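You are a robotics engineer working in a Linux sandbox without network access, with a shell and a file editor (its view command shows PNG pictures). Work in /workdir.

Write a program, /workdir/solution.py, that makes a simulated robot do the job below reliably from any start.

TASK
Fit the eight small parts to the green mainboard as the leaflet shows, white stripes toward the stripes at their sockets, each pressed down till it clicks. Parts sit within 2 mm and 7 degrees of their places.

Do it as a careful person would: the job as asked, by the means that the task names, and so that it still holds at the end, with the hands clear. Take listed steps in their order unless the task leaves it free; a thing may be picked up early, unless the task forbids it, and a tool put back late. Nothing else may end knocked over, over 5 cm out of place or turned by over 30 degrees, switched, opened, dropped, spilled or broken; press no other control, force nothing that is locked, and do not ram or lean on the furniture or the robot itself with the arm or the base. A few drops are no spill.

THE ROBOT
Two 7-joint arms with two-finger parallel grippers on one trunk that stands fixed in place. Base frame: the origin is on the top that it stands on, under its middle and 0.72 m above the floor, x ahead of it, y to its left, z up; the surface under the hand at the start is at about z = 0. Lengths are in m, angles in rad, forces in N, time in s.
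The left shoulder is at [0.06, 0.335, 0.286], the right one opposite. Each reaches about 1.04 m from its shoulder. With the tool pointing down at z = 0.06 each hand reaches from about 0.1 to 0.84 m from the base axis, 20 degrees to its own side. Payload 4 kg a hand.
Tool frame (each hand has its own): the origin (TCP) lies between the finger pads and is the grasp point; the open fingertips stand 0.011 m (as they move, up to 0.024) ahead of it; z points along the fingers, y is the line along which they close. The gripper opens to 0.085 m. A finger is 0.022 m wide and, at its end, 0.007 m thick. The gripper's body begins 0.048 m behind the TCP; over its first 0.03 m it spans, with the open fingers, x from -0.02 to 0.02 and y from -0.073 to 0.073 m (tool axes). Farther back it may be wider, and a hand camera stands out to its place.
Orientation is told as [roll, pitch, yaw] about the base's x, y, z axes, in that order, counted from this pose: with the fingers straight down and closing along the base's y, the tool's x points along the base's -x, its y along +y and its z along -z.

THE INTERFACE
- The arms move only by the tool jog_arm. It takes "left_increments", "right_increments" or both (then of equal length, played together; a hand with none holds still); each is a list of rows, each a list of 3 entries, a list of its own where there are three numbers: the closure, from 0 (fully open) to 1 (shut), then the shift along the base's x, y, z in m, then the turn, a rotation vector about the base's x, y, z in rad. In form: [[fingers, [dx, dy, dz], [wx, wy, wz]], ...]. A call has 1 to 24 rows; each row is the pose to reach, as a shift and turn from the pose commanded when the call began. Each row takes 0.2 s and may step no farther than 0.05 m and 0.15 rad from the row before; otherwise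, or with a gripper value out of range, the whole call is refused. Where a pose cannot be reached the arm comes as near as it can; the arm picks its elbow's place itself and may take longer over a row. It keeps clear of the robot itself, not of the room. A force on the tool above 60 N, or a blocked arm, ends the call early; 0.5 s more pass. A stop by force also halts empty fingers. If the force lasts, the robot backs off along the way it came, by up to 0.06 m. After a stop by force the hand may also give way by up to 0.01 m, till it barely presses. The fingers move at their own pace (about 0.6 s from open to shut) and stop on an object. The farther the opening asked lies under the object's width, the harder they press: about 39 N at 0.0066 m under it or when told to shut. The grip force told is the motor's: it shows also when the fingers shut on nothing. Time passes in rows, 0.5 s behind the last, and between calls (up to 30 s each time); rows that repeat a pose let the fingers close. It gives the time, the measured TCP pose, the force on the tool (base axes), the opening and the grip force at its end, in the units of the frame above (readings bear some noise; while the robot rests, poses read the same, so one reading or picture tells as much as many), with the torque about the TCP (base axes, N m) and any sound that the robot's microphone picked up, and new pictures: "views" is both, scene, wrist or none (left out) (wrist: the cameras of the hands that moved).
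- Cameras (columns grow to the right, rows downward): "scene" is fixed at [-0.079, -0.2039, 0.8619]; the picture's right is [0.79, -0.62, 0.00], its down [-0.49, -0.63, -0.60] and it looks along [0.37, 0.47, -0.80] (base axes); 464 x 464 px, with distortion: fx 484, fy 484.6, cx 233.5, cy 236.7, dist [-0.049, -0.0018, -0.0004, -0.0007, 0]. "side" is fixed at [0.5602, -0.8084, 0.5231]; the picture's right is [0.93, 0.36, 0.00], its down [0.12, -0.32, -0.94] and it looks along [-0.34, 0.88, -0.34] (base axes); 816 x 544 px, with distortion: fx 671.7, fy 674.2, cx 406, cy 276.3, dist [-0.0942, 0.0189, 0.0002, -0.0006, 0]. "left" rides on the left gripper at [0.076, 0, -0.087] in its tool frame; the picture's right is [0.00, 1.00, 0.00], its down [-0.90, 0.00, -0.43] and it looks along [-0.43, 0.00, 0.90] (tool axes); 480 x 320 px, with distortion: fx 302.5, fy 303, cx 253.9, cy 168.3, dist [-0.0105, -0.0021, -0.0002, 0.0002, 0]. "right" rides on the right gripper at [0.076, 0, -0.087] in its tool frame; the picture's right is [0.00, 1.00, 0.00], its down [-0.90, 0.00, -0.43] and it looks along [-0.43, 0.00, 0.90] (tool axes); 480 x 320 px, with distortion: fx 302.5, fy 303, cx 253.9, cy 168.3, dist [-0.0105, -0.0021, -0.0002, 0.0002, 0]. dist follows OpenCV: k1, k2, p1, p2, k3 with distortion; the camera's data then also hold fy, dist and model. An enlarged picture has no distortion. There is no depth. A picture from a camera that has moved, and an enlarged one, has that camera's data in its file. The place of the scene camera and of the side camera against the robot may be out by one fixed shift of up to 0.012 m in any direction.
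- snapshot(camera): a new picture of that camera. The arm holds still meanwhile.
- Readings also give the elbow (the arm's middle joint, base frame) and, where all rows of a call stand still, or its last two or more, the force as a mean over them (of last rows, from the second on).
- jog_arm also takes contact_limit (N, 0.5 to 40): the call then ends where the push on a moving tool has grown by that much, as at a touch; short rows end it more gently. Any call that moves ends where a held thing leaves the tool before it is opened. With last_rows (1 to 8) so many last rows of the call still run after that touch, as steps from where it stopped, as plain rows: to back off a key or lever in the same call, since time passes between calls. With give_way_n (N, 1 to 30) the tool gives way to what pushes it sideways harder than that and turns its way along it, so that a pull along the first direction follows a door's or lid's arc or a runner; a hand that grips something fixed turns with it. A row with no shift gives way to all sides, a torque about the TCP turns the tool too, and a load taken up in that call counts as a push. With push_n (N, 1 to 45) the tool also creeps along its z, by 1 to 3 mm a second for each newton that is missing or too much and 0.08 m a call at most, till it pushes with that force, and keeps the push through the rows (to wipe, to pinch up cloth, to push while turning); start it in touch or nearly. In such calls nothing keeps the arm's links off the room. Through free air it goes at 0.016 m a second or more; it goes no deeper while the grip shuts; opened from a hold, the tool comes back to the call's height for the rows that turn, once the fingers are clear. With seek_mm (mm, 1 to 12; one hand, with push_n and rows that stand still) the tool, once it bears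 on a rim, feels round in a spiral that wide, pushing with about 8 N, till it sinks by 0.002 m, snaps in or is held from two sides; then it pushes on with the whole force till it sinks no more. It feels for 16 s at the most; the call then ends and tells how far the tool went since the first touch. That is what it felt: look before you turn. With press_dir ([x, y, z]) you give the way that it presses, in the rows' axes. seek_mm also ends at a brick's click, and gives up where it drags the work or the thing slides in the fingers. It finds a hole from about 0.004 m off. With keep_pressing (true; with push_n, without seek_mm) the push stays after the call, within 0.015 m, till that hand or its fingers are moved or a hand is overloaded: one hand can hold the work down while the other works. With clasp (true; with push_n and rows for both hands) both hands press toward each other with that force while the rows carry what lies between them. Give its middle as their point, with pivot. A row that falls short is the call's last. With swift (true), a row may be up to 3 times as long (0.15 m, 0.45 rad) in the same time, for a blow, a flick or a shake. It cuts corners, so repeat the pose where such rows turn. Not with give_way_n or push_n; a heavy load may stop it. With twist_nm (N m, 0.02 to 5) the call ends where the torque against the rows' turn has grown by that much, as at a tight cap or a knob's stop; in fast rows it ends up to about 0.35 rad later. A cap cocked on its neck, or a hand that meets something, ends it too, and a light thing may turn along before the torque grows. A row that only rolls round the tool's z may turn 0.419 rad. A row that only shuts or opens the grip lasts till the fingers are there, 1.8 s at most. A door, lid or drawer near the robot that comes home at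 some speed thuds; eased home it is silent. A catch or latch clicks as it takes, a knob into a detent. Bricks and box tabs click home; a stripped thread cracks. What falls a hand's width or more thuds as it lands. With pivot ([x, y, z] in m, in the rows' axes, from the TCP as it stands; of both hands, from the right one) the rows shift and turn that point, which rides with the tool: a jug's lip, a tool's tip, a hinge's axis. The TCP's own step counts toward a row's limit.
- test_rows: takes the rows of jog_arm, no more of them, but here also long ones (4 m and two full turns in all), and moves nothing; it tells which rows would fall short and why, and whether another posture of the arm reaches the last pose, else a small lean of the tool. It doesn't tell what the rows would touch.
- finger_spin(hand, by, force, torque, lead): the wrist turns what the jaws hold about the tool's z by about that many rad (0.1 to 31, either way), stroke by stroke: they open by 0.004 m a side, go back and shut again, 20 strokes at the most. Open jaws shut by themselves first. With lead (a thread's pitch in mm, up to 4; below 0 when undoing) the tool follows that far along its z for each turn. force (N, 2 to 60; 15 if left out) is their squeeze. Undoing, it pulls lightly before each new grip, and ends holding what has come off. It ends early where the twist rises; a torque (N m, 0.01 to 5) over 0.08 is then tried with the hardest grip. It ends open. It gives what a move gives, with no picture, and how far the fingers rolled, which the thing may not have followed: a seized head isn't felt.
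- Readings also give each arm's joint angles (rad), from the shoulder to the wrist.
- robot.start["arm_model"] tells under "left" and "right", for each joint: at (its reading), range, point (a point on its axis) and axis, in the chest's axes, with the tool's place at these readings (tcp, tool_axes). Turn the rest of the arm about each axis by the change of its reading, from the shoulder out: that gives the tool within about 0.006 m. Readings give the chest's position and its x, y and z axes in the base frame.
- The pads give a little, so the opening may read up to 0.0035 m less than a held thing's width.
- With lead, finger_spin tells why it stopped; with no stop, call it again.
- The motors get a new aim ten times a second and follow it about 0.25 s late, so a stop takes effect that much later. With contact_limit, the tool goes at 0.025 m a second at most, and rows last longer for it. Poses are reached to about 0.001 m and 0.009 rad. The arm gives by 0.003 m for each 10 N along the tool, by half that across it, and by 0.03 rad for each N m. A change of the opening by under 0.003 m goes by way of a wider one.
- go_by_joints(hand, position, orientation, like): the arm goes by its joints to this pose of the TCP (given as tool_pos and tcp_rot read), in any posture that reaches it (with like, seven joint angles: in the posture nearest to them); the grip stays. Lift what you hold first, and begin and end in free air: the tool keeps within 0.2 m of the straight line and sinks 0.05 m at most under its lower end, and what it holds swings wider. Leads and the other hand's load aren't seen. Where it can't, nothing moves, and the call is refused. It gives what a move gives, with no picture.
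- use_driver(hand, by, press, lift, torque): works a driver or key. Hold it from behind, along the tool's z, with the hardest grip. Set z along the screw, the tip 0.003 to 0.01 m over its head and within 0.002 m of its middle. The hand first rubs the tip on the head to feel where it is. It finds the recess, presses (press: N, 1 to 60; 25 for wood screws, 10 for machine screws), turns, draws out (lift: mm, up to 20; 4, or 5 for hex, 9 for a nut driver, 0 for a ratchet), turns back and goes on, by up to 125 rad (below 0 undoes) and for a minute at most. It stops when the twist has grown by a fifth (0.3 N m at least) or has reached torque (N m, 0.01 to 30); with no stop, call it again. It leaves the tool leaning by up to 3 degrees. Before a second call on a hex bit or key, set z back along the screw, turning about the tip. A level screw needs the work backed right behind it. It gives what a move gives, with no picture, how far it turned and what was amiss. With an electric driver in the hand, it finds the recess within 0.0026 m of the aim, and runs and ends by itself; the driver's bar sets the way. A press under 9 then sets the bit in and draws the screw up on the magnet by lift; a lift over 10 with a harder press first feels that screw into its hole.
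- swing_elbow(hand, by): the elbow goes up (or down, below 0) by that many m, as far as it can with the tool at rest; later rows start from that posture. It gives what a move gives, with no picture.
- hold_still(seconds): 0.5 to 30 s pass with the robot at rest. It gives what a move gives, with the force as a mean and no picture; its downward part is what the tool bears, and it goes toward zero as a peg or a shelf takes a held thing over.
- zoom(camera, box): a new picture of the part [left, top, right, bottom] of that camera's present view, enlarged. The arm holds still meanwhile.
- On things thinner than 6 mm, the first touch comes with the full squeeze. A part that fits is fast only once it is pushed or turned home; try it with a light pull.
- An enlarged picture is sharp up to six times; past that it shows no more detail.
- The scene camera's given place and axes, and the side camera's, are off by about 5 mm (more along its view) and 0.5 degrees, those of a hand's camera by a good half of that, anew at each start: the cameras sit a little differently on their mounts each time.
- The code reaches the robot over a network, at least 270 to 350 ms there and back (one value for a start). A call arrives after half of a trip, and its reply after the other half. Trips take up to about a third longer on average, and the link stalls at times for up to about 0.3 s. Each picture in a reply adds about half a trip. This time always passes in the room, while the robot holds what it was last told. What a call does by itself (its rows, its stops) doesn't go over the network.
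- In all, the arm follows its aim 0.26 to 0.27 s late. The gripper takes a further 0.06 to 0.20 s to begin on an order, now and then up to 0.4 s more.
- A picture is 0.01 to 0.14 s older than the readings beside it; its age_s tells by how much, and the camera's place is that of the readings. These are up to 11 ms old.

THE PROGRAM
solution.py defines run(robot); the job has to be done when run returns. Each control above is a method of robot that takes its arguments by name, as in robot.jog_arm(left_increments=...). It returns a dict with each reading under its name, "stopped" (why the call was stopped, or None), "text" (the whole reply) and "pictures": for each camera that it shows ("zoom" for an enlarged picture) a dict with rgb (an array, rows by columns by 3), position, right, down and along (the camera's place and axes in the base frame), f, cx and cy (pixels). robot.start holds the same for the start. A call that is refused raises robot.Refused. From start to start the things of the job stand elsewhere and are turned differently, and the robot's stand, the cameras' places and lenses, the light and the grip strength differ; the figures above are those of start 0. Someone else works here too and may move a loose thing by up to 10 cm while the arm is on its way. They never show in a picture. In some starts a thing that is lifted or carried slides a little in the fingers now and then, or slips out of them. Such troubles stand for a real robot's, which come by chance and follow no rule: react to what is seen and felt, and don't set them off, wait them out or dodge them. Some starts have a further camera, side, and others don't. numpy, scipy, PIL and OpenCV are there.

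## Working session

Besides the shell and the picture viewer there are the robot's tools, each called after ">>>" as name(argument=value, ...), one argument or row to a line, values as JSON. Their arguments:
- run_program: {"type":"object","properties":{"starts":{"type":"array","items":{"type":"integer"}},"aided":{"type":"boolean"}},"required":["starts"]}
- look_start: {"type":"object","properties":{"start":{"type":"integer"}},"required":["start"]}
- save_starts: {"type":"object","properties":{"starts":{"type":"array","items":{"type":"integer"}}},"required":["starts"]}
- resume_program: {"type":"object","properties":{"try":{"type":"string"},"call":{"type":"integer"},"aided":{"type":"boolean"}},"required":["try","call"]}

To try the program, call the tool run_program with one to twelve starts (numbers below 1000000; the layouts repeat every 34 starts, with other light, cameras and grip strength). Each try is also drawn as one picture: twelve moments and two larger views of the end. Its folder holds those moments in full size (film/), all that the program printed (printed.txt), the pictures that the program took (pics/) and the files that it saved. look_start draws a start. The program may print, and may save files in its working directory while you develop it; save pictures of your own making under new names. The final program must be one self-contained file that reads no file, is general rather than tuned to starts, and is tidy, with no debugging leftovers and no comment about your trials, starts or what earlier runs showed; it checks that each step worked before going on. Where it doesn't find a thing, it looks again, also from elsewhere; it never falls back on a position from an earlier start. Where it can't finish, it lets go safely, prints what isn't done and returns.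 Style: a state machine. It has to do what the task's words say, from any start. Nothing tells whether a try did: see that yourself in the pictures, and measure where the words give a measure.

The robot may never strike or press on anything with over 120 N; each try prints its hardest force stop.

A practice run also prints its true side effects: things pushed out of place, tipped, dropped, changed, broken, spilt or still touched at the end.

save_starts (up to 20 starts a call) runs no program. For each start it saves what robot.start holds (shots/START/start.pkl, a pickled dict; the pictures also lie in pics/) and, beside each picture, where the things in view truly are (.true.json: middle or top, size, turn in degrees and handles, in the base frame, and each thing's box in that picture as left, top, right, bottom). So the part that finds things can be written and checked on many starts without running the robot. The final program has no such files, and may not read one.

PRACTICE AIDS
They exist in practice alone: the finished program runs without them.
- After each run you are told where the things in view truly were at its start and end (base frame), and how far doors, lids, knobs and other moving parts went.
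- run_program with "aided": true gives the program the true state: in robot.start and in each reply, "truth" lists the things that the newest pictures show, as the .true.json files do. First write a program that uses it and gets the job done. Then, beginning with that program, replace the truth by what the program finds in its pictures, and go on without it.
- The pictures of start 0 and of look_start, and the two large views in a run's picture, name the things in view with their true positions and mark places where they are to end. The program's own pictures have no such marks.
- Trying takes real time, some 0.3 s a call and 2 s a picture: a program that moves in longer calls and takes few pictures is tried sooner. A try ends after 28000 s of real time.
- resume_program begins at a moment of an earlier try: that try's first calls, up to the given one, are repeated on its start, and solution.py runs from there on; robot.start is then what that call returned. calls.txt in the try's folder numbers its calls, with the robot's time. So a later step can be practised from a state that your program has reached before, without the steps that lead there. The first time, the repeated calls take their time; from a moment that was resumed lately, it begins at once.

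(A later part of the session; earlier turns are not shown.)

View /workdir/view/m0.png

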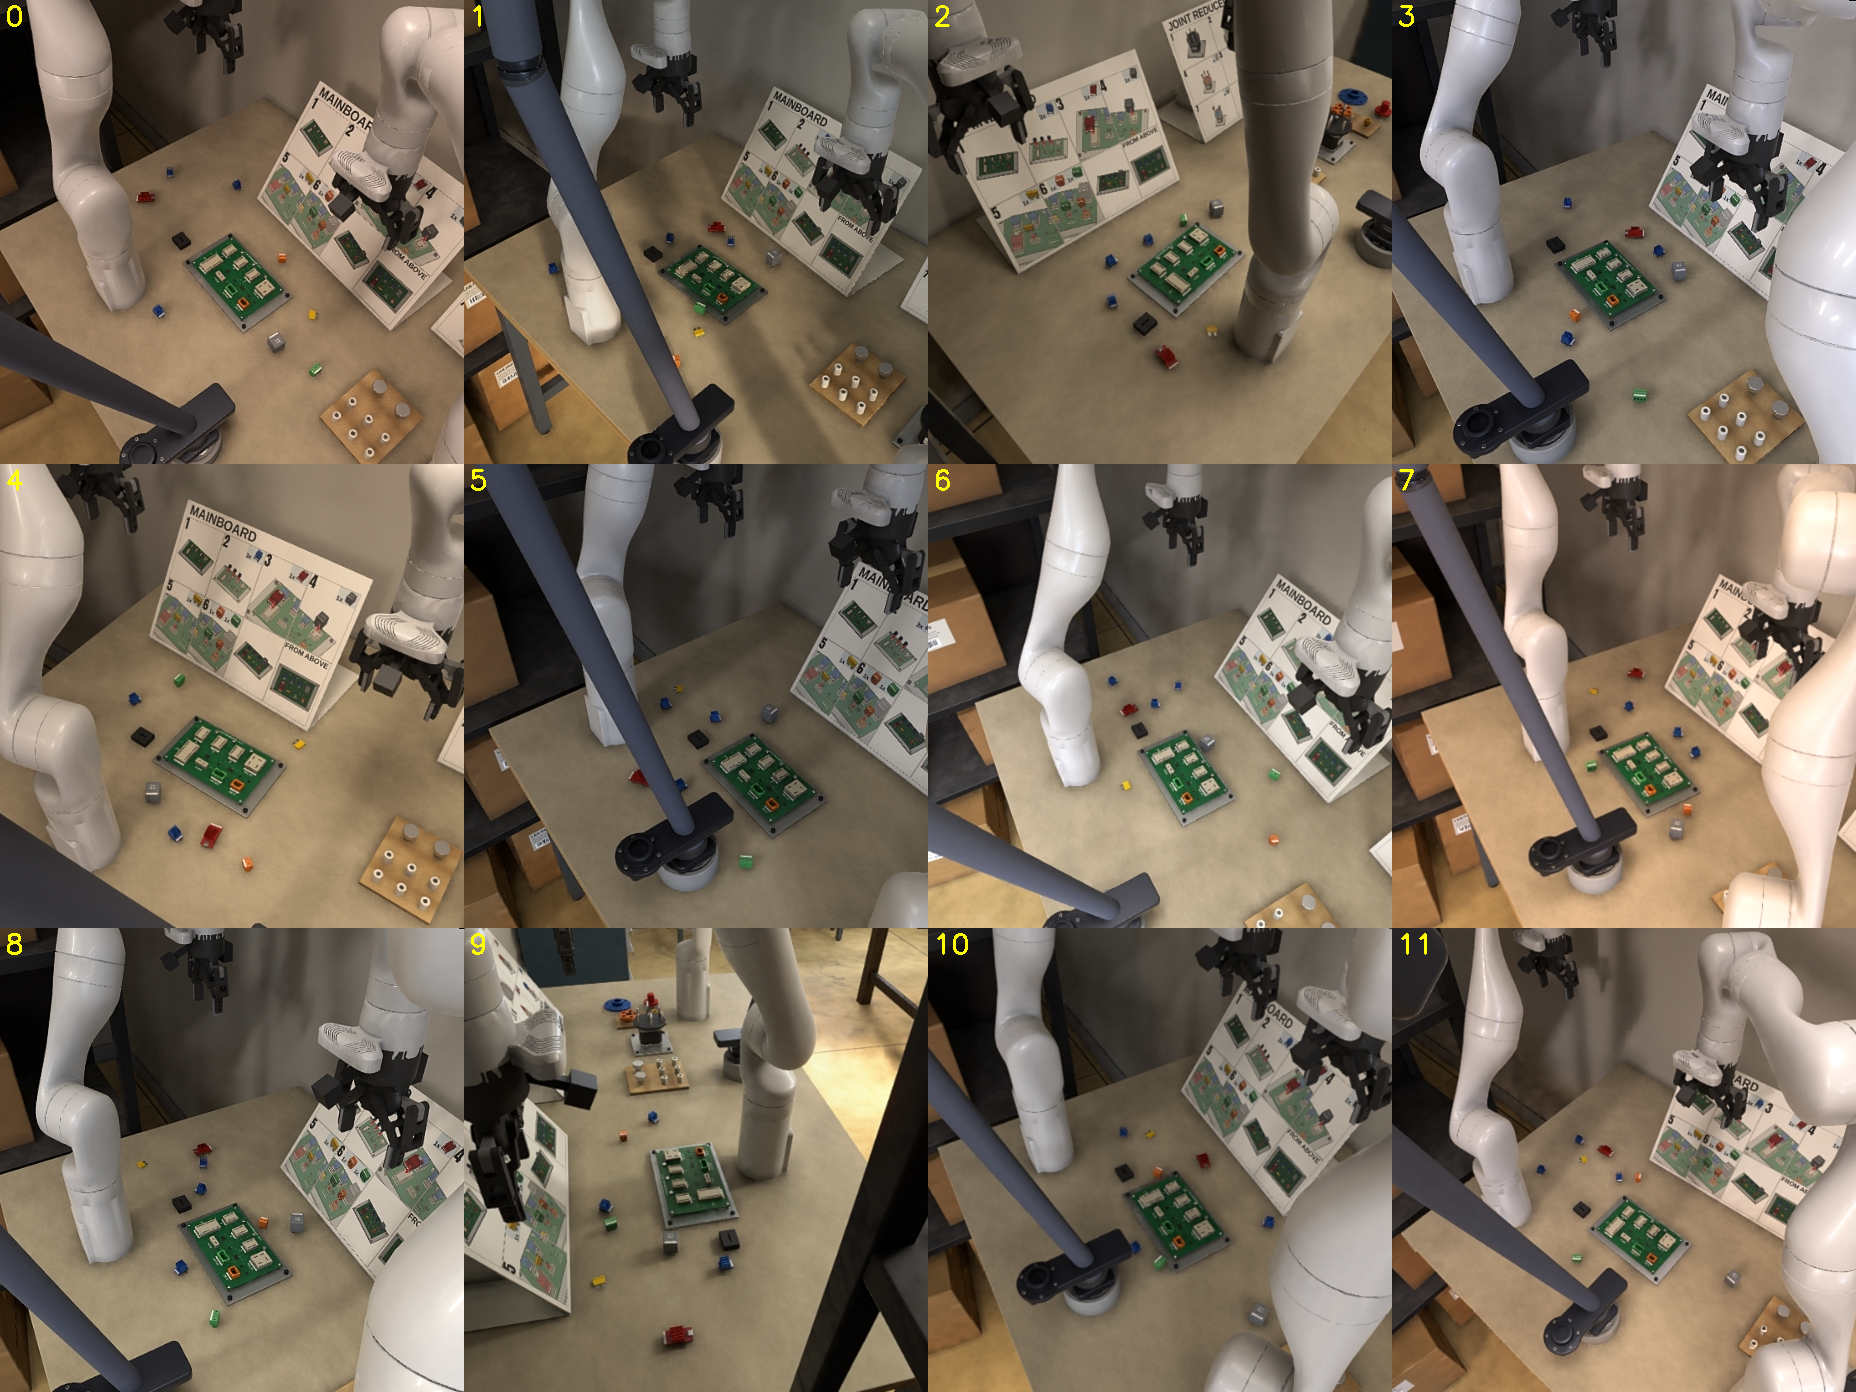

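View /workdir/view/m1.png

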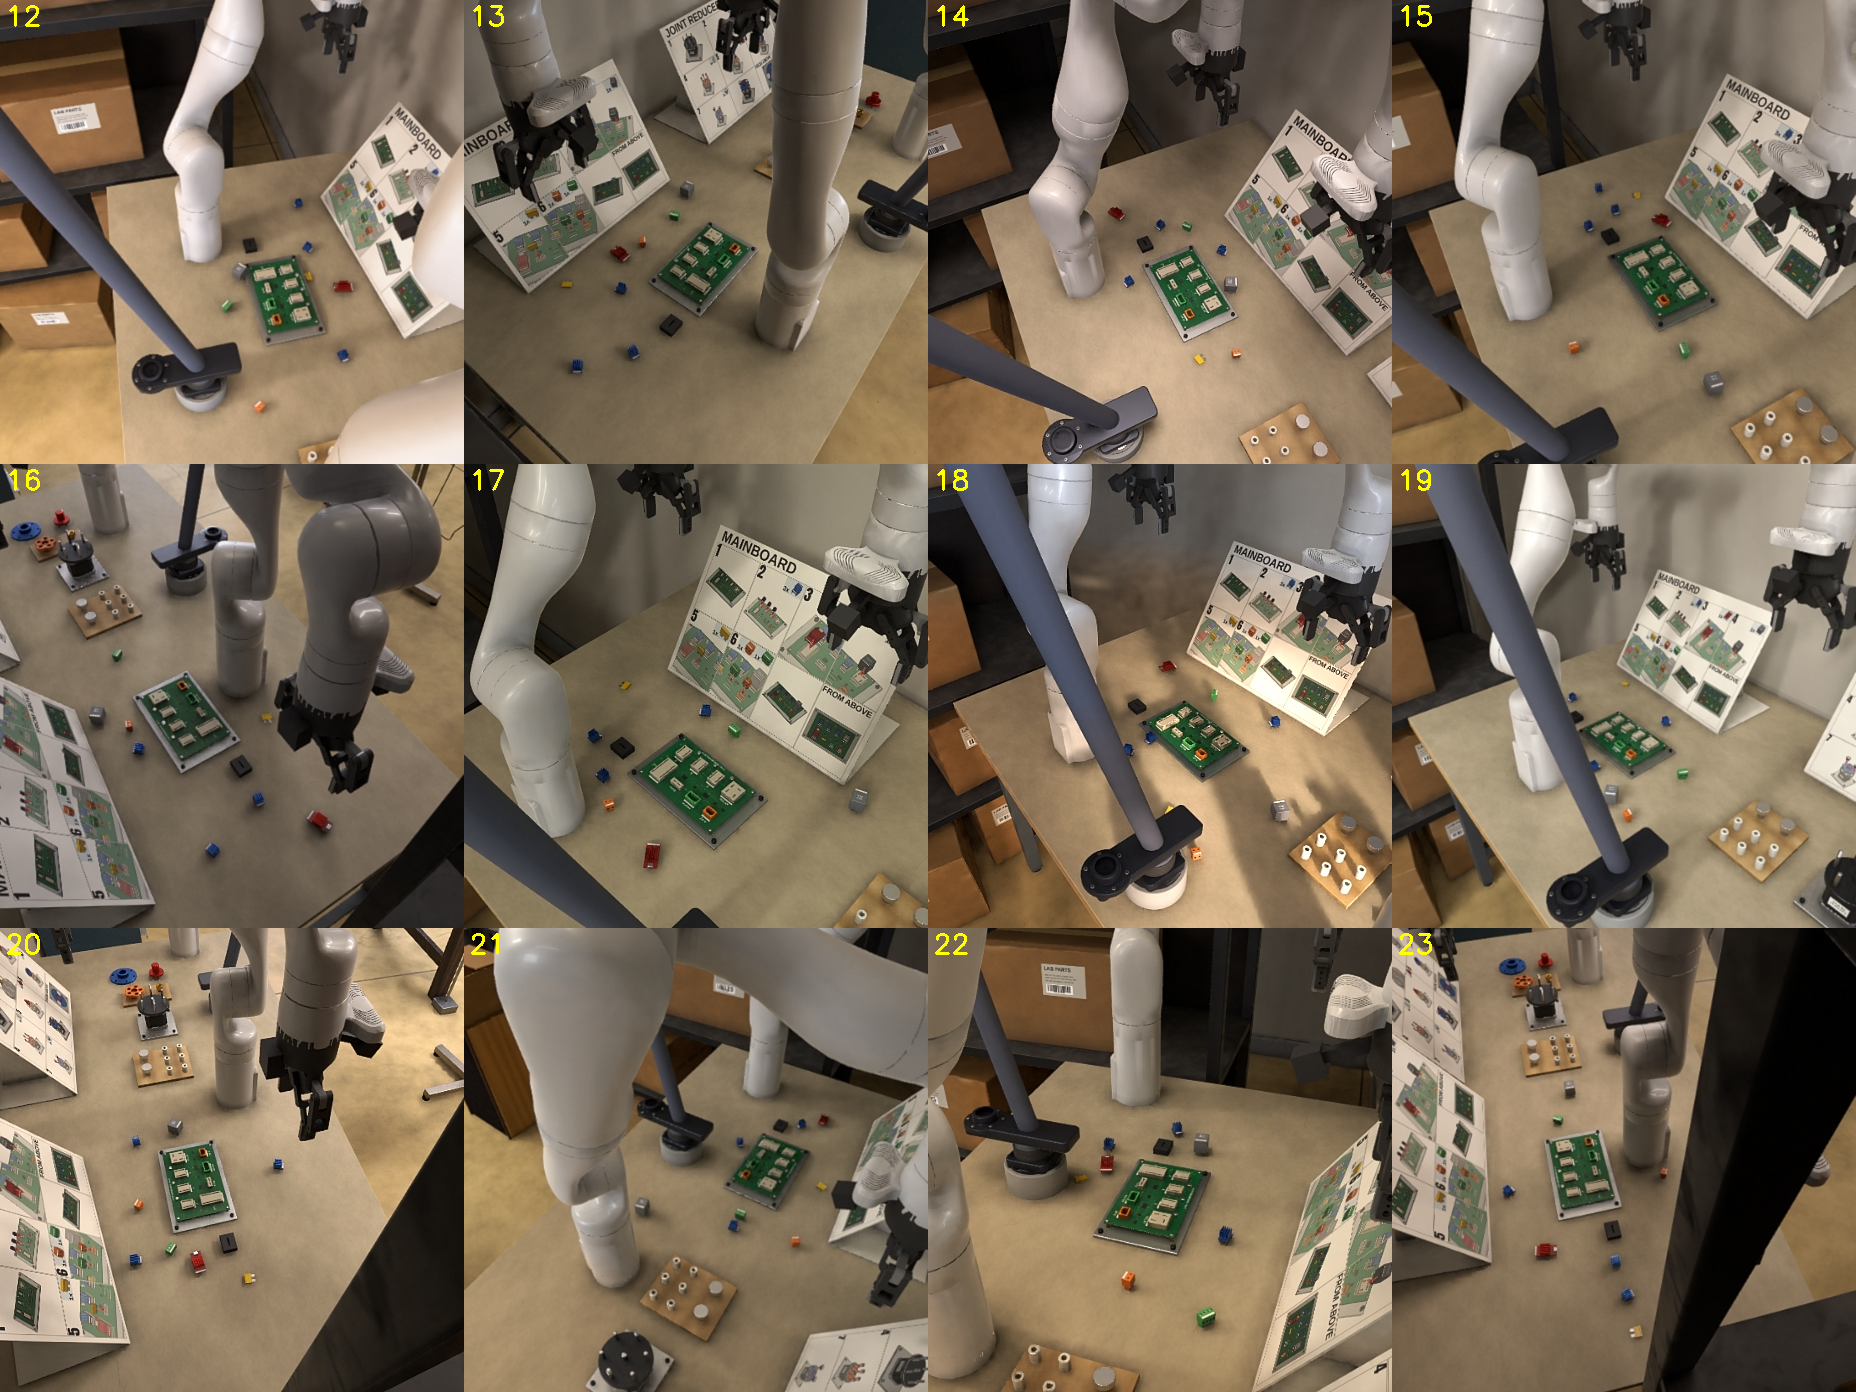

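View /workdir/view/m2.png

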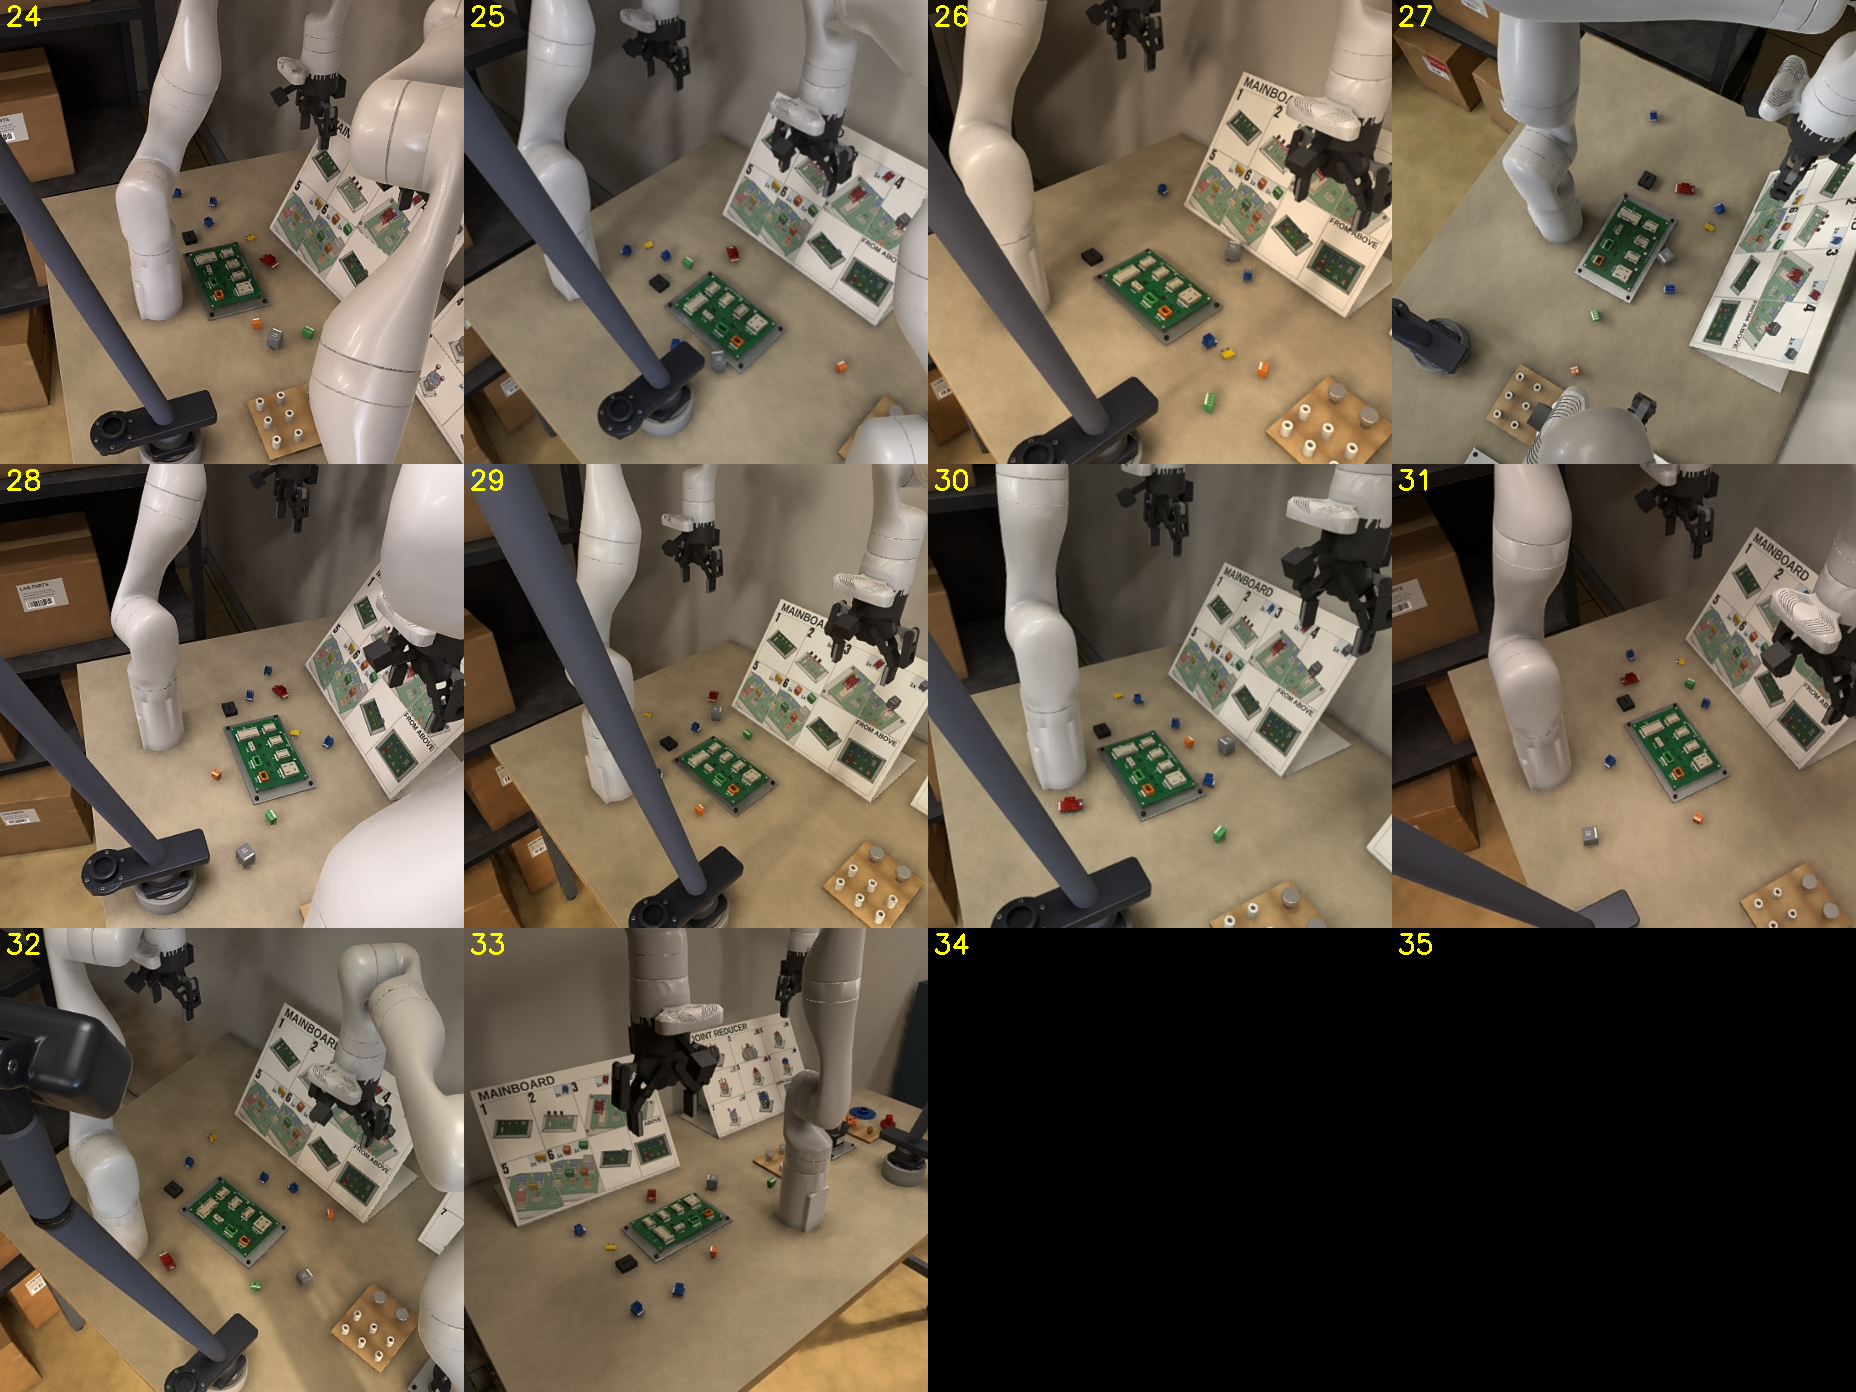

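```bash
cd /workdir; cat > dev/lay.py <<'E'
import json,glob,collections
names=collections.Counter()
for i in range(34):
    th={}
    for f in glob.glob(f'shots/{i}/pics/*.true.json'):
        for t in json.load(open(f))['things']:
            th[(t['name'],tuple(t['centre']))]=t
    s=f'{i}: '
    for (n,c),t in sorted(th.items()):
        names[n]+=1
        if n in('driver module','processor module','plug-in relay','flat fuse','motor connector','power connector'):
            s+=f"{n[:3]}({c[0]:.2f},{c[1]:.2f}{'' if t['tilt']==0 else ',T'+str(t['tilt'])}) "
        if n in ('mainboard leaflet',): s+=f"LEAF({c[0]:.2f},{c[1]:.2f},{t['yaw']:.0f}) "
        if n in ('peg holder',): s+=f"PEG({c[0]:.2f},{c[1]:.2f}) "
    print(s)
print(names)
E
python3 dev/lay.py
```

```text
0: dri(0.09,0.24) dri(0.31,0.54) dri(0.41,0.41) fla(0.32,0.05,T87) LEAF(0.52,0.14,-92) mot(0.24,-0.04) PEG(0.27,-0.16) plu(0.22,0.04) pow(0.36,0.18) pro(0.22,0.51) 
1: dri(0.08,0.51) dri(0.33,0.41) dri(0.42,0.31) fla(0.19,0.18,T87) mot(0.23,0.21) PEG(0.32,-0.11) plu(0.44,0.20) pow(0.11,0.15) pro(0.43,0.37) 
2: dri(0.29,0.47) dri(0.35,0.32) dri(0.37,0.40) fla(0.13,0.38,T87) LEAF(0.55,0.33,-96) mot(0.34,0.23) PEG(0.27,-0.06) plu(0.31,0.15) pow(0.07,0.17) pro(0.15,0.48) 
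3: dri(0.12,0.12) dri(0.31,0.46) dri(0.38,0.21) LEAF(0.56,0.14,-89) mot(0.15,-0.04) PEG(0.27,-0.16) plu(0.37,0.14) pow(0.15,0.16) pro(0.38,0.29) 
4: dri(0.15,0.23) dri(0.23,0.51) dri(0.33,0.48) fla(0.42,0.16,T87) mot(0.42,0.44) PEG(0.32,-0.11) plu(0.18,0.30) pow(0.17,0.10) pro(0.18,0.18) 
5: dri(0.08,0.13) dri(0.17,0.32) dri(0.23,0.23) fla(0.22,0.35,T87) LEAF(0.52,-0.00,-89) mot(0.07,-0.06) plu(0.32,0.17) pow(0.07,0.07) pro(0.03,0.19) 
6: dri(0.23,0.53) dri(0.29,0.41) dri(0.37,0.43) fla(0.13,0.24,T87) LEAF(0.57,0.21,-88) mot(0.42,0.11) PEG(0.27,-0.16) plu(0.34,0.24) pow(0.33,-0.01) pro(0.22,0.42) 
7: dri(0.27,0.35) dri(0.32,0.14) dri(0.32,0.21) fla(0.23,0.45,T87) LEAF(0.51,0.17,-83) mot(0.11,0.22) PEG(0.21,-0.21) plu(0.17,-0.01) pow(0.22,0.02) pro(0.35,0.45) 
8: dri(0.15,0.20) dri(0.27,0.37) dri(0.31,0.45) fla(0.20,0.52,T87) LEAF(0.54,0.14,-94) mot(0.16,0.09) PEG(0.27,-0.16) plu(0.39,0.19) pow(0.34,0.23) pro(0.33,0.49) 
9: dri(0.19,0.55) dri(0.25,0.16) dri(0.37,0.39) fla(0.39,0.54,T87) LEAF(0.53,0.38,-91) mot(0.36,0.43) PEG(0.21,-0.01) plu(0.27,0.50) pow(0.32,0.20) pro(0.29,0.66) 
10: dri(0.10,0.03) dri(0.22,0.31) dri(0.35,-0.05) fla(0.27,0.28,T87) LEAF(0.50,0.16,-93) mot(0.13,-0.02) PEG(0.21,-0.31) plu(0.22,-0.19) pow(0.23,0.17) pro(0.33,0.15) 
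11: dri(0.18,0.36) dri(0.30,0.20) dri(0.32,0.36) fla(0.28,0.31,T87) LEAF(0.50,-0.02,-87) mot(0.07,0.12) plu(0.25,-0.17) pow(0.33,0.16) pro(0.34,0.28) 
12: dri(0.28,-0.01) dri(0.30,0.27) dri(0.32,0.41) fla(0.28,0.19,T106) LEAF(0.50,0.22,-85) mot(0.08,0.15) PEG(0.21,-0.21) plu(0.13,0.23) pow(0.10,-0.07) pro(0.34,0.15) 
13: dri(0.24,0.54) dri(0.29,0.62) dri(0.35,0.46) fla(0.45,0.51,T87) LEAF(0.58,0.36,-92) mot(0.39,0.24) PEG(0.27,-0.06) plu(0.41,0.17) pow(0.39,0.34) pro(0.41,0.39) 
14: dri(0.14,0.28) dri(0.27,0.39) dri(0.37,0.26) fla(0.20,0.06,T87) LEAF(0.55,0.15,-85) mot(0.33,0.35) PEG(0.27,-0.16) plu(0.34,0.17) pow(0.27,0.03) pro(0.20,0.47) 
15: dri(0.24,0.45) dri(0.32,0.47) dri(0.32,0.56) fla(0.39,0.50,T87) mot(0.25,0.09) PEG(0.32,-0.11) plu(0.26,0.02) pow(0.09,0.19) pro(0.39,0.39) 
16: dri(0.18,0.58) dri(0.30,0.61) dri(0.31,0.37) fla(0.07,0.44,T87) mot(0.25,0.14) PEG(0.21,-0.01) plu(0.35,0.27) pow(0.31,0.32) pro(0.12,0.67) 
17: dri(0.15,0.33) dri(0.20,0.41) dri(0.38,0.31) fla(0.33,0.48,T87) LEAF(0.52,0.24,-88) mot(0.39,0.24) PEG(0.27,-0.16) plu(0.41,-0.01) pow(0.12,0.28) pro(0.11,0.16) 
18: dri(0.12,0.25) dri(0.18,0.25) dri(0.42,0.13) fla(0.10,0.08,T87) LEAF(0.56,0.25,-87) mot(0.38,0.27) PEG(0.27,-0.16) plu(0.24,-0.04) pow(0.08,-0.01) pro(0.37,0.43) 
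19: dri(0.15,0.27) dri(0.26,0.53) dri(0.38,0.29) fla(0.42,0.50,T87) LEAF(0.55,0.39,-94) mot(0.27,0.14) PEG(0.27,-0.06) plu(0.12,0.18) pow(0.12,0.12) pro(0.14,0.45) 
20: dri(0.02,0.56) dri(0.31,0.42) dri(0.35,0.70) fla(0.15,0.78,T87) mot(0.28,0.69) PEG(0.21,0.19) plu(0.22,0.41) pow(0.33,0.58) pro(0.23,0.73) 
21: dri(0.11,0.09) dri(0.21,-0.14) dri(0.21,0.23) fla(0.33,0.07,T87) LEAF(0.48,0.15,-87) mot(0.21,-0.10) PEG(0.21,-0.31) plu(0.03,-0.20) pow(0.34,-0.11) pro(0.26,0.28) 
22: dri(0.08,0.13) dri(0.18,0.21) dri(0.33,-0.04) fla(0.06,0.03,T87) LEAF(0.52,-0.08,-93) mot(0.34,-0.20) PEG(0.21,-0.36) plu(0.24,0.17) pow(0.22,-0.17) pro(0.10,0.07) 
23: dri(0.17,0.64) dri(0.18,0.57) dri(0.36,0.37) fla(0.17,0.70,T87) mot(0.23,0.21) PEG(0.21,-0.01) plu(0.19,0.13) pow(0.04,0.40) pro(0.30,0.52) 
24: dri(0.18,0.68) dri(0.23,0.54) dri(0.26,0.61) fla(0.30,0.47,T87) LEAF(0.49,0.29,-79) mot(0.31,0.15) PEG(0.21,-0.01) plu(0.24,0.15) pow(0.22,0.21) pro(0.31,0.37) 
25: dri(0.09,0.07) dri(0.17,0.32) dri(0.23,0.25) fla(0.23,0.30,T87) LEAF(0.50,0.04,-92) mot(0.25,0.20) plu(0.12,-0.01) pow(0.27,-0.17) pro(0.34,0.15) 
26: dri(0.24,0.06) dri(0.41,0.13) dri(0.47,0.44) fla(0.26,0.03,T87) LEAF(0.56,0.16,-92) mot(0.17,-0.02) PEG(0.27,-0.16) plu(0.42,0.18) pow(0.27,-0.03) pro(0.10,0.51) 
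27: dri(0.11,0.65) dri(0.33,0.32) dri(0.34,0.52) fla(0.34,0.48,T87) LEAF(0.50,0.45,-88) mot(0.22,0.20) PEG(0.21,-0.01) plu(0.29,0.37) pow(0.24,0.09) pro(0.25,0.53) 
28: dri(0.28,0.38) dri(0.35,0.45) dri(0.39,0.19) fla(0.33,0.24,T87) LEAF(0.54,0.24,-91) mot(0.21,0.06) PEG(0.27,-0.16) plu(0.14,0.00) pow(0.14,0.18) pro(0.35,0.37) 
29: dri(0.12,0.41) dri(0.14,0.29) dri(0.30,0.35) fla(0.25,0.48,T87) LEAF(0.53,0.15,-92) mot(0.38,0.25) PEG(0.27,-0.16) plu(0.37,0.35) pow(0.14,0.16) pro(0.43,0.42) 
30: dri(0.28,0.47) dri(0.29,0.17) dri(0.32,0.35) fla(0.25,0.51,T87) LEAF(0.51,0.34,-88) mot(0.24,0.06) PEG(0.21,-0.11) plu(0.37,0.23) pow(0.31,0.28) pro(0.05,0.23) 
31: dri(0.17,0.28) dri(0.34,0.52) dri(0.42,0.32) fla(0.44,0.46,T87) LEAF(0.59,0.31,-89) mot(0.42,0.38) plu(0.07,0.16) pow(0.26,0.10) pro(0.31,0.46) 
32: dri(0.29,0.38) dri(0.38,0.23) dri(0.40,0.16) fla(0.39,0.40,T87) LEAF(0.55,0.19,-96) mot(0.17,0.06) PEG(0.27,-0.16) plu(0.24,0.00) pow(0.40,0.06) pro(0.09,0.23) 
33: dri(0.05,0.67) dri(0.06,0.75) dri(0.31,0.73) fla(0.23,0.70,T87) mot(0.18,0.29) plu(0.26,0.41) pow(0.08,0.56) pro(0.32,0.54) 
Counter({'ring roller': 108, 'driver module': 102, 'thumb nut': 61, 'motor connector': 34, 'plug-in relay': 34, 'power connector': 34, 'processor module': 34, 'flat fuse': 33, 'peg holder': 29, 'mainboard leaflet': 27, 'fuse holder': 15, 'reducer leaflet': 10, 'lobed disc': 2, 'disc holder': 1})
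```

```bash
cd /workdir; grep -ho '{"name": "fuse holder[^}]*}' shots/*/pics/*.true.json | sort -u | head -40; grep -ho '{"name": "flat fuse[^}]*}' shots/*/pics/*scene.true.json | cut -c1-150 | head -40; cat shots/0/pics/000_left.true.json | cut -c1-600
```

```text
{"name": "fuse holder", "centre": [0.17, 0.155, 0.007], "size": [0.034, 0.028, 0.013], "yaw": -90.0, "tilt": 0, "foot_top_z": [0.0, 0.013], "box": [225, 210, 245, 228]}
{"name": "fuse holder", "centre": [0.17, 0.155, 0.007], "size": [0.034, 0.028, 0.013], "yaw": -90.0, "tilt": 0, "foot_top_z": [0.0, 0.013], "box": [340, 299, 362, 321]}
{"name": "fuse holder", "centre": [0.17, 0.155, 0.007], "size": [0.034, 0.028, 0.013], "yaw": -90.0, "tilt": 0, "foot_top_z": [0.0, 0.013]}
{"name": "fuse holder", "centre": [0.17, 0.205, 0.007], "size": [0.034, 0.028, 0.013], "yaw": -90.0, "tilt": 0, "foot_top_z": [0.0, 0.013], "box": [180, 273, 199, 291]}
{"name": "fuse holder", "centre": [0.17, 0.205, 0.007], "size": [0.034, 0.028, 0.013], "yaw": -90.0, "tilt": 0, "foot_top_z": [0.0, 0.013], "box": [184, 274, 206, 294]}
{"name": "fuse holder", "centre": [0.17, 0.205, 0.007], "size": [0.034, 0.028, 0.013], "yaw": -90.0, "tilt": 0, "foot_top_z": [0.0, 0.013], "box": [186, 235, 206, 254]}
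{"name": "fuse holder", "centre": [0.17, 0.205, 0.007], "size": [0.034, 0.028, 0.013], "yaw": -90.0, "tilt": 0, "foot_top_z": [0.0, 0.013], "box": [223, 265, 245, 285]}
{"name": "fuse holder", "centre": [0.17, 0.205, 0.007], "size": [0.034, 0.028, 0.013], "yaw": -90.0, "tilt": 0, "foot_top_z": [0.0, 0.013], "box": [329, 296, 352, 316]}
{"name": "fuse holder", "centre": [0.17, 0.205, 0.007], "size": [0.034, 0.028, 0.013], "yaw": -90.0, "tilt": 0, "foot_top_z": [0.0, 0.013], "box": [368, 302, 387, 319]}
{"name": "fuse holder", "centre": [0.17, 0.205, 0.007], "size": [0.034, 0.028, 0.013], "yaw": -90.0, "tilt": 0, "foot_top_z": [0.0, 0.013], "box": [391, 354, 416, 374]}
{"name": "fuse holder", "centre": [0.17, 0.205, 0.007], "size": [0.034, 0.028, 0.013], "yaw": -90.0, "tilt": 0, "foot_top_z": [0.0, 0.013], "box": [428, 300, 453, 319]}
{"name": "fuse holder", "centre": [0.17, 0.205, 0.007], "size": [0.034, 0.028, 0.013], "yaw": -90.0, "tilt": 0, "foot_top_z": [0.0, 0.013]}
{"name": "fuse holder", "centre": [0.17, 0.305, 0.007], "size": [0.034, 0.028, 0.013], "yaw": -90.0, "tilt": 0, "foot_top_z": [0.0, 0.013], "box": [197, 261, 216, 278]}
{"name": "fuse holder", "centre": [0.17, 0.305, 0.007], "size": [0.034, 0.028, 0.013], "yaw": -90.0, "tilt": 0, "foot_top_z": [0.0, 0.013], "box": [454, 322, 480, 342]}
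{"name": "fuse holder", "centre": [0.17, 0.305, 0.007], "size": [0.034, 0.028, 0.013], "yaw": -90.0, "tilt": 0, "foot_top_z": [0.0, 0.013]}
{"name": "fuse holder", "centre": [0.17, 0.405, 0.007], "size": [0.034, 0.028, 0.013], "yaw": -90.0, "tilt": 0, "foot_top_z": [0.0, 0.013], "box": [165, 259, 184, 276]}
{"name": "fuse holder", "centre": [0.17, 0.405, 0.007], "size": [0.034, 0.028, 0.013], "yaw": -90.0, "tilt": 0, "foot_top_z": [0.0, 0.013], "box": [342, 327, 351, 337]}
{"name": "fuse holder", "centre": [0.17, 0.405, 0.007], "size": [0.034, 0.028, 0.013], "yaw": -90.0, "tilt": 0, "foot_top_z": [0.0, 0.013]}
{"name": "fuse holder", "centre": [0.17, 0.505, 0.007], "size": [0.034, 0.028, 0.013], "yaw": -90.0, "tilt": 0, "foot_top_z": [0.0, 0.013], "box": [100, 85, 137, 112]}
{"name": "fuse holder", "centre": [0.17, 0.505, 0.007], "size": [0.034, 0.028, 0.013], "yaw": -90.0, "tilt": 0, "foot_top_z": [0.0, 0.013], "box": [181, 230, 197, 246]}
{"name": "fuse holder", "centre": [0.17, 0.505, 0.007], "size": [0.034, 0.028, 0.013], "yaw": -90.0, "tilt": 0, "foot_top_z": [0.0, 0.013], "box": [229, 290, 253, 314]}
{"name": "fuse holder", "centre": [0.17, 0.505, 0.007], "size": [0.034, 0.028, 0.013], "yaw": -90.0, "tilt": 0, "foot_top_z": [0.0, 0.013], "box": [302, 320, 310, 333]}
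{"name": "fuse holder", "centre": [0.17, 0.505, 0.007], "size": [0.034, 0.028, 0.013], "yaw": -90.0, "tilt": 0, "foot_top_z": [0.0, 0.013], "box": [422, 331, 445, 346]}
{"name": "fuse holder", "centre": [0.17, 0.505, 0.007], "size": [0.034, 0.028, 0.013], "yaw": -90.0, "tilt": 0, "foot_top_z": [0.0, 0.013]}
{"name": "fuse holder", "centre": [0.17, 0.705, 0.007], "size": [0.034, 0.028, 0.013], "yaw": -90.0, "tilt": 0, "foot_top_z": [0.0, 0.013], "box": [151, 326, 173, 346]}
{"name": "fuse holder", "centre": [0.17, 0.705, 0.007], "size": [0.034, 0.028, 0.013], "yaw": -90.0, "tilt": 0, "foot_top_z": [0.0, 0.013], "box": [261, 146, 283, 166]}
{"name": "fuse holder", "centre": [0.17, 0.705, 0.007], "size": [0.034, 0.028, 0.013], "yaw": -90.0, "tilt": 0, "foot_top_z": [0.0, 0.013], "box": [444, 403, 476, 434]}
{"name": "fuse holder", "centre": [0.17, 0.705, 0.007], "size": [0.034, 0.028, 0.013], "yaw": -90.0, "tilt": 0, "foot_top_z": [0.0, 0.013]}
{"name": "fuse holder", "centre": [0.22, 0.355, 0.007], "size": [0.034, 0.028, 0.013], "yaw": -90.0, "tilt": 0, "foot_top_z": [0.0, 0.013], "box": [164, 252, 183, 271]}
{"name": "fuse holder", "centre": [0.22, 0.355, 0.007], "size": [0.034, 0.028, 0.013], "yaw": -90.0, "tilt": 0, "foot_top_z": [0.0, 0.013], "box": [208, 236, 226, 253]}
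{"name": "fuse holder", "centre": [0.22, 0.355, 0.007], "size": [0.034, 0.028, 0.013], "yaw": -90.0, "tilt": 0, "foot_top_z": [0.0, 0.013], "box": [287, 335, 308, 353]}
{"name": "fuse holder", "centre": [0.22, 0.355, 0.007], "size": [0.034, 0.028, 0.013], "yaw": -90.0, "tilt": 0, "foot_top_z": [0.0, 0.013], "box": [366, 318, 392, 340]}
{"name": "fuse holder", "centre": [0.22, 0.355, 0.007], "size": [0.034, 0.028, 0.013], "yaw": -90.0, "tilt": 0, "foot_top_z": [0.0, 0.013]}
{"name": "fuse holder", "centre": [0.22, 0.455, 0.007], "size": [0.034, 0.028, 0.013], "yaw": -90.0, "tilt": 0, "foot_top_z": [0.0, 0.013], "box": [195, 314, 219, 337]}
{"name": "fuse holder", "centre": [0.22, 0.455, 0.007], "size": [0.034, 0.028, 0.013], "yaw": -90.0, "tilt": 0, "foot_top_z": [0.0, 0.013], "box": [328, 331, 355, 353]}
{"name": "fuse holder", "centre": [0.22, 0.455, 0.007], "size": [0.034, 0.028, 0.013], "yaw": -90.0, "tilt": 0, "foot_top_z": [0.0, 0.013]}
{"name": "fuse holder", "centre": [0.27, 0.405, 0.007], "size": [0.034, 0.028, 0.013], "yaw": -90.0, "tilt": 0, "foot_top_z": [0.0, 0.013], "box": [179, 246, 199, 263]}
{"name": "fuse holder", "centre": [0.27, 0.405, 0.007], "size": [0.034, 0.028, 0.013], "yaw": -90.0, "tilt": 0, "foot_top_z": [0.0, 0.013], "box": [224, 230, 243, 249]}
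{"name": "fuse holder", "centre": [0.27, 0.405, 0.007], "size": [0.034, 0.028, 0.013], "yaw": -90.0, "tilt": 0, "foot_top_z": [0.0, 0.013], "box": [384, 324, 404, 336]}
{"name": "fuse holder", "centre": [0.27, 0.405, 0.007], "size": [0.034, 0.028, 0.013], "yaw": -90.0, "tilt": 0, "foot_top_z": [0.0, 0.013], "box": [402, 350, 422, 366]}
{"name": "flat fuse", "centre": [0.324, 0.047, 0.002], "size": [0.019, 0.005, 0.019], "yaw": -139.0, "tilt": 87, "foot_top_z": [-0.001, 0.005], "box":
{"name": "flat fuse", "centre": [0.191, 0.179, 0.002], "size": [0.019, 0.005, 0.019], "yaw": -23.0, "tilt": 87, "foot_top_z": [-0.001, 0.005], "box": 
{"name": "flat fuse", "centre": [0.274, 0.282, 0.002], "size": [0.019, 0.005, 0.019], "yaw": 11.0, "tilt": 87, "foot_top_z": [-0.001, 0.005], "box": [
{"name": "flat fuse", "centre": [0.282, 0.311, 0.002], "size": [0.019, 0.005, 0.019], "yaw": 55.0, "tilt": 87, "foot_top_z": [-0.001, 0.005], "box": [
{"name": "flat fuse", "centre": [0.275, 0.193, 0.005], "size": [0.019, 0.005, 0.019], "yaw": 91.0, "tilt": 106, "foot_top_z": [0.0, 0.01], "box": [302
{"name": "flat fuse", "centre": [0.445, 0.508, 0.002], "size": [0.019, 0.005, 0.019], "yaw": -144.0, "tilt": 87, "foot_top_z": [-0.001, 0.005], "box":
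{"name": "flat fuse", "centre": [0.204, 0.057, 0.002], "size": [0.019, 0.005, 0.019], "yaw": -81.0, "tilt": 87, "foot_top_z": [-0.001, 0.005], "box": 
{"name": "flat fuse", "centre": [0.386, 0.502, 0.002], "size": [0.019, 0.005, 0.019], "yaw": 66.0, "tilt": 87, "foot_top_z": [-0.001, 0.005], "box": [
{"name": "flat fuse", "centre": [0.067, 0.442, 0.002], "size": [0.019, 0.005, 0.019], "yaw": -25.0, "tilt": 87, "foot_top_z": [-0.001, 0.005], "box": 
{"name": "flat fuse", "centre": [0.328, 0.477, 0.002], "size": [0.019, 0.005, 0.019], "yaw": 15.0, "tilt": 87, "foot_top_z": [-0.001, 0.005], "box": [
{"name": "flat fuse", "centre": [0.101, 0.083, 0.002], "size": [0.019, 0.005, 0.019], "yaw": -153.0, "tilt": 87, "foot_top_z": [-0.001, 0.005], "box":
{"name": "flat fuse", "centre": [0.423, 0.503, 0.002], "size": [0.019, 0.005, 0.019], "yaw": -80.0, "tilt": 87, "foot_top_z": [-0.001, 0.005], "box": 
{"name": "flat fuse", "centre": [0.127, 0.382, 0.002], "size": [0.019, 0.005, 0.019], "yaw": 47.0, "tilt": 87, "foot_top_z": [-0.001, 0.005], "box": [
{"name": "flat fuse", "centre": [0.148, 0.782, 0.002], "size": [0.019, 0.005, 0.019], "yaw": 85.0, "tilt": 87, "foot_top_z": [-0.001, 0.005], "box": [
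{"name": "flat fuse", "centre": [0.331, 0.065, 0.002], "size": [0.019, 0.005, 0.019], "yaw": 164.0, "tilt": 87, "foot_top_z": [-0.001, 0.005], "box": 
{"name": "flat fuse", "centre": [0.064, 0.03, 0.002], "size": [0.019, 0.005, 0.019], "yaw": 46.0, "tilt": 87, "foot_top_z": [-0.001, 0.005], "box": [1
{"name": "flat fuse", "centre": [0.174, 0.703, 0.002], "size": [0.019, 0.005, 0.019], "yaw": -92.0, "tilt": 87, "foot_top_z": [-0.001, 0.005], "box": 
{"name": "flat fuse", "centre": [0.303, 0.465, 0.002], "size": [0.019, 0.005, 0.019], "yaw": 11.0, "tilt": 87, "foot_top_z": [-0.001, 0.005], "box": [
{"name": "flat fuse", "centre": [0.225, 0.302, 0.002], "size": [0.019, 0.005, 0.019], "yaw": 156.0, "tilt": 87, "foot_top_z": [-0.001, 0.005], "box": 
{"name": "flat fuse", "centre": [0.255, 0.03, 0.002], "size": [0.019, 0.005, 0.019], "yaw": -18.0, "tilt": 87, "foot_top_z": [-0.001, 0.005], "box": [
{"name": "flat fuse", "centre": [0.335, 0.479, 0.002], "size": [0.019, 0.005, 0.019], "yaw": 0.0, "tilt": 87, "foot_top_z": [-0.001, 0.005], "box": [3
{"name": "flat fuse", "centre": [0.334, 0.244, 0.002], "size": [0.019, 0.005, 0.019], "yaw": 153.0, "tilt": 87, "foot_top_z": [-0.001, 0.005], "box": 
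{"name": "flat fuse", "centre": [0.252, 0.48, 0.002], "size": [0.019, 0.005, 0.019], "yaw": -61.0, "tilt": 87, "foot_top_z": [-0.001, 0.005], "box": [
{"name": "flat fuse", "centre": [0.254, 0.513, 0.002], "size": [0.019, 0.005, 0.019], "yaw": 180.0, "tilt": 87, "foot_top_z": [-0.001, 0.005], "box": 
{"name": "flat fuse", "centre": [0.442, 0.459, 0.002], "size": [0.019, 0.005, 0.019], "yaw": 56.0, "tilt": 87, "foot_top_z": [-0.001, 0.005], "box": [
{"name": "flat fuse", "centre": [0.39, 0.402, 0.002], "size": [0.019, 0.005, 0.019], "yaw": 9.0, "tilt": 87, "foot_top_z": [-0.001, 0.005], "box": [20
{"name": "flat fuse", "centre": [0.235, 0.702, 0.002], "size": [0.019, 0.005, 0.019], "yaw": -126.0, "tilt": 87, "foot_top_z": [-0.001, 0.005], "box":
{"name": "flat fuse", "centre": [0.425, 0.161, 0.002], "size": [0.019, 0.005, 0.019], "yaw": -14.0, "tilt": 87, "foot_top_z": [-0.001, 0.005], "box": 
{"name": "flat fuse", "centre": [0.224, 0.355, 0.002], "size": [0.019, 0.005, 0.019], "yaw": 51.0, "tilt": 87, "foot_top_z": [-0.001, 0.005], "box": [
{"name": "flat fuse", "centre": [0.128, 0.241, 0.002], "size": [0.019, 0.005, 0.019], "yaw": 86.0, "tilt": 87, "foot_top_z": [-0.001, 0.005], "box": [
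{"name": "flat fuse", "centre": [0.234, 0.448, 0.002], "size": [0.019, 0.005, 0.019], "yaw": -51.0, "tilt": 87, "foot_top_z": [-0.001, 0.005], "box": 
{"name": "flat fuse", "centre": [0.197, 0.517, 0.002], "size": [0.019, 0.005, 0.019], "yaw": -78.0, "tilt": 87, "foot_top_z": [-0.001, 0.005], "box": 
{"name": "flat fuse", "centre": [0.389, 0.543, 0.002], "size": [0.019, 0.005, 0.019], "yaw": 9.0, "tilt": 87, "foot_top_z": [-0.001, 0.005], "box": [1
{"time_s": 0.0, "things": [{"name": "driver module", "centre": [0.087, 0.237, 0.012], "size": [0.015, 0.022, 0.023], "yaw": 6.0, "tilt": 0, "foot_top_z": [0.0, 0.023]}, {"name": "driver module", "centre": [0.312, 0.539, 0.012], "size": [0.015, 0.022, 0.023], "yaw": -32.0, "tilt": 0, "foot_top_z": [0.0, 0.023], "box": [296, -3, 319, 20]}, {"name": "driver module", "centre": [0.415, 0.408, 0.012], "size": [0.015, 0.022, 0.023], "yaw": 167.0, "tilt": 0, "foot_top_z": [0.0, 0.023], "box": [191, 89, 210, 106]}, {"name": "processor module", "centre": [0.223, 0.507, 0.01], "size": [0.021, 0.042, 0.02
```

```bash
cd /workdir; cat > solution.py <<'E'
import numpy as np, pickle
from scipy.spatial.transform import Rotation as Rot
def run(robot):
    s=robot.start
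    print([k for k in s])
    for t in s.get('truth',[]): print(t)
    def P(r): print(r['text'])
    # leaflet from scene cam
    r=robot.zoom(camera='scene',box=[140,30,380,270]); P(r)
    for bx in ([170,30,280,140],[240,60,350,170],[140,110,250,220],[200,130,310,240],[260,160,370,270],[280,100,390,210]):
        r=robot.zoom(camera='scene',box=bx)
    print({k:(v if k!='rgb' else v.shape) for k,v in r['pictures']['zoom'].items()})
    p=np.array(s['left_tool_pos'])
    tgt=np.array([0.34,0.29,0.17])
    n=12
    r=robot.jog_arm(left_increments=[[0,list((tgt-p)*(i+1)/n),[0,0,0]] for i in range(n)],views='both'); P(r)
    for t in r.get('truth',[]): print(t)
    r=robot.zoom(camera='left',box=[0,0,480,320]); P(r)
    print({k:(v if k!='rgb' else v.shape) for k,v in r['pictures']['zoom'].items()})
    r=robot.zoom(camera='left',box=[120,0,360,160]); P(r)
    print({k:(v if k!='rgb' else v.shape) for k,v in r['pictures']['zoom'].items()})
E
```

```text
(no output)
```

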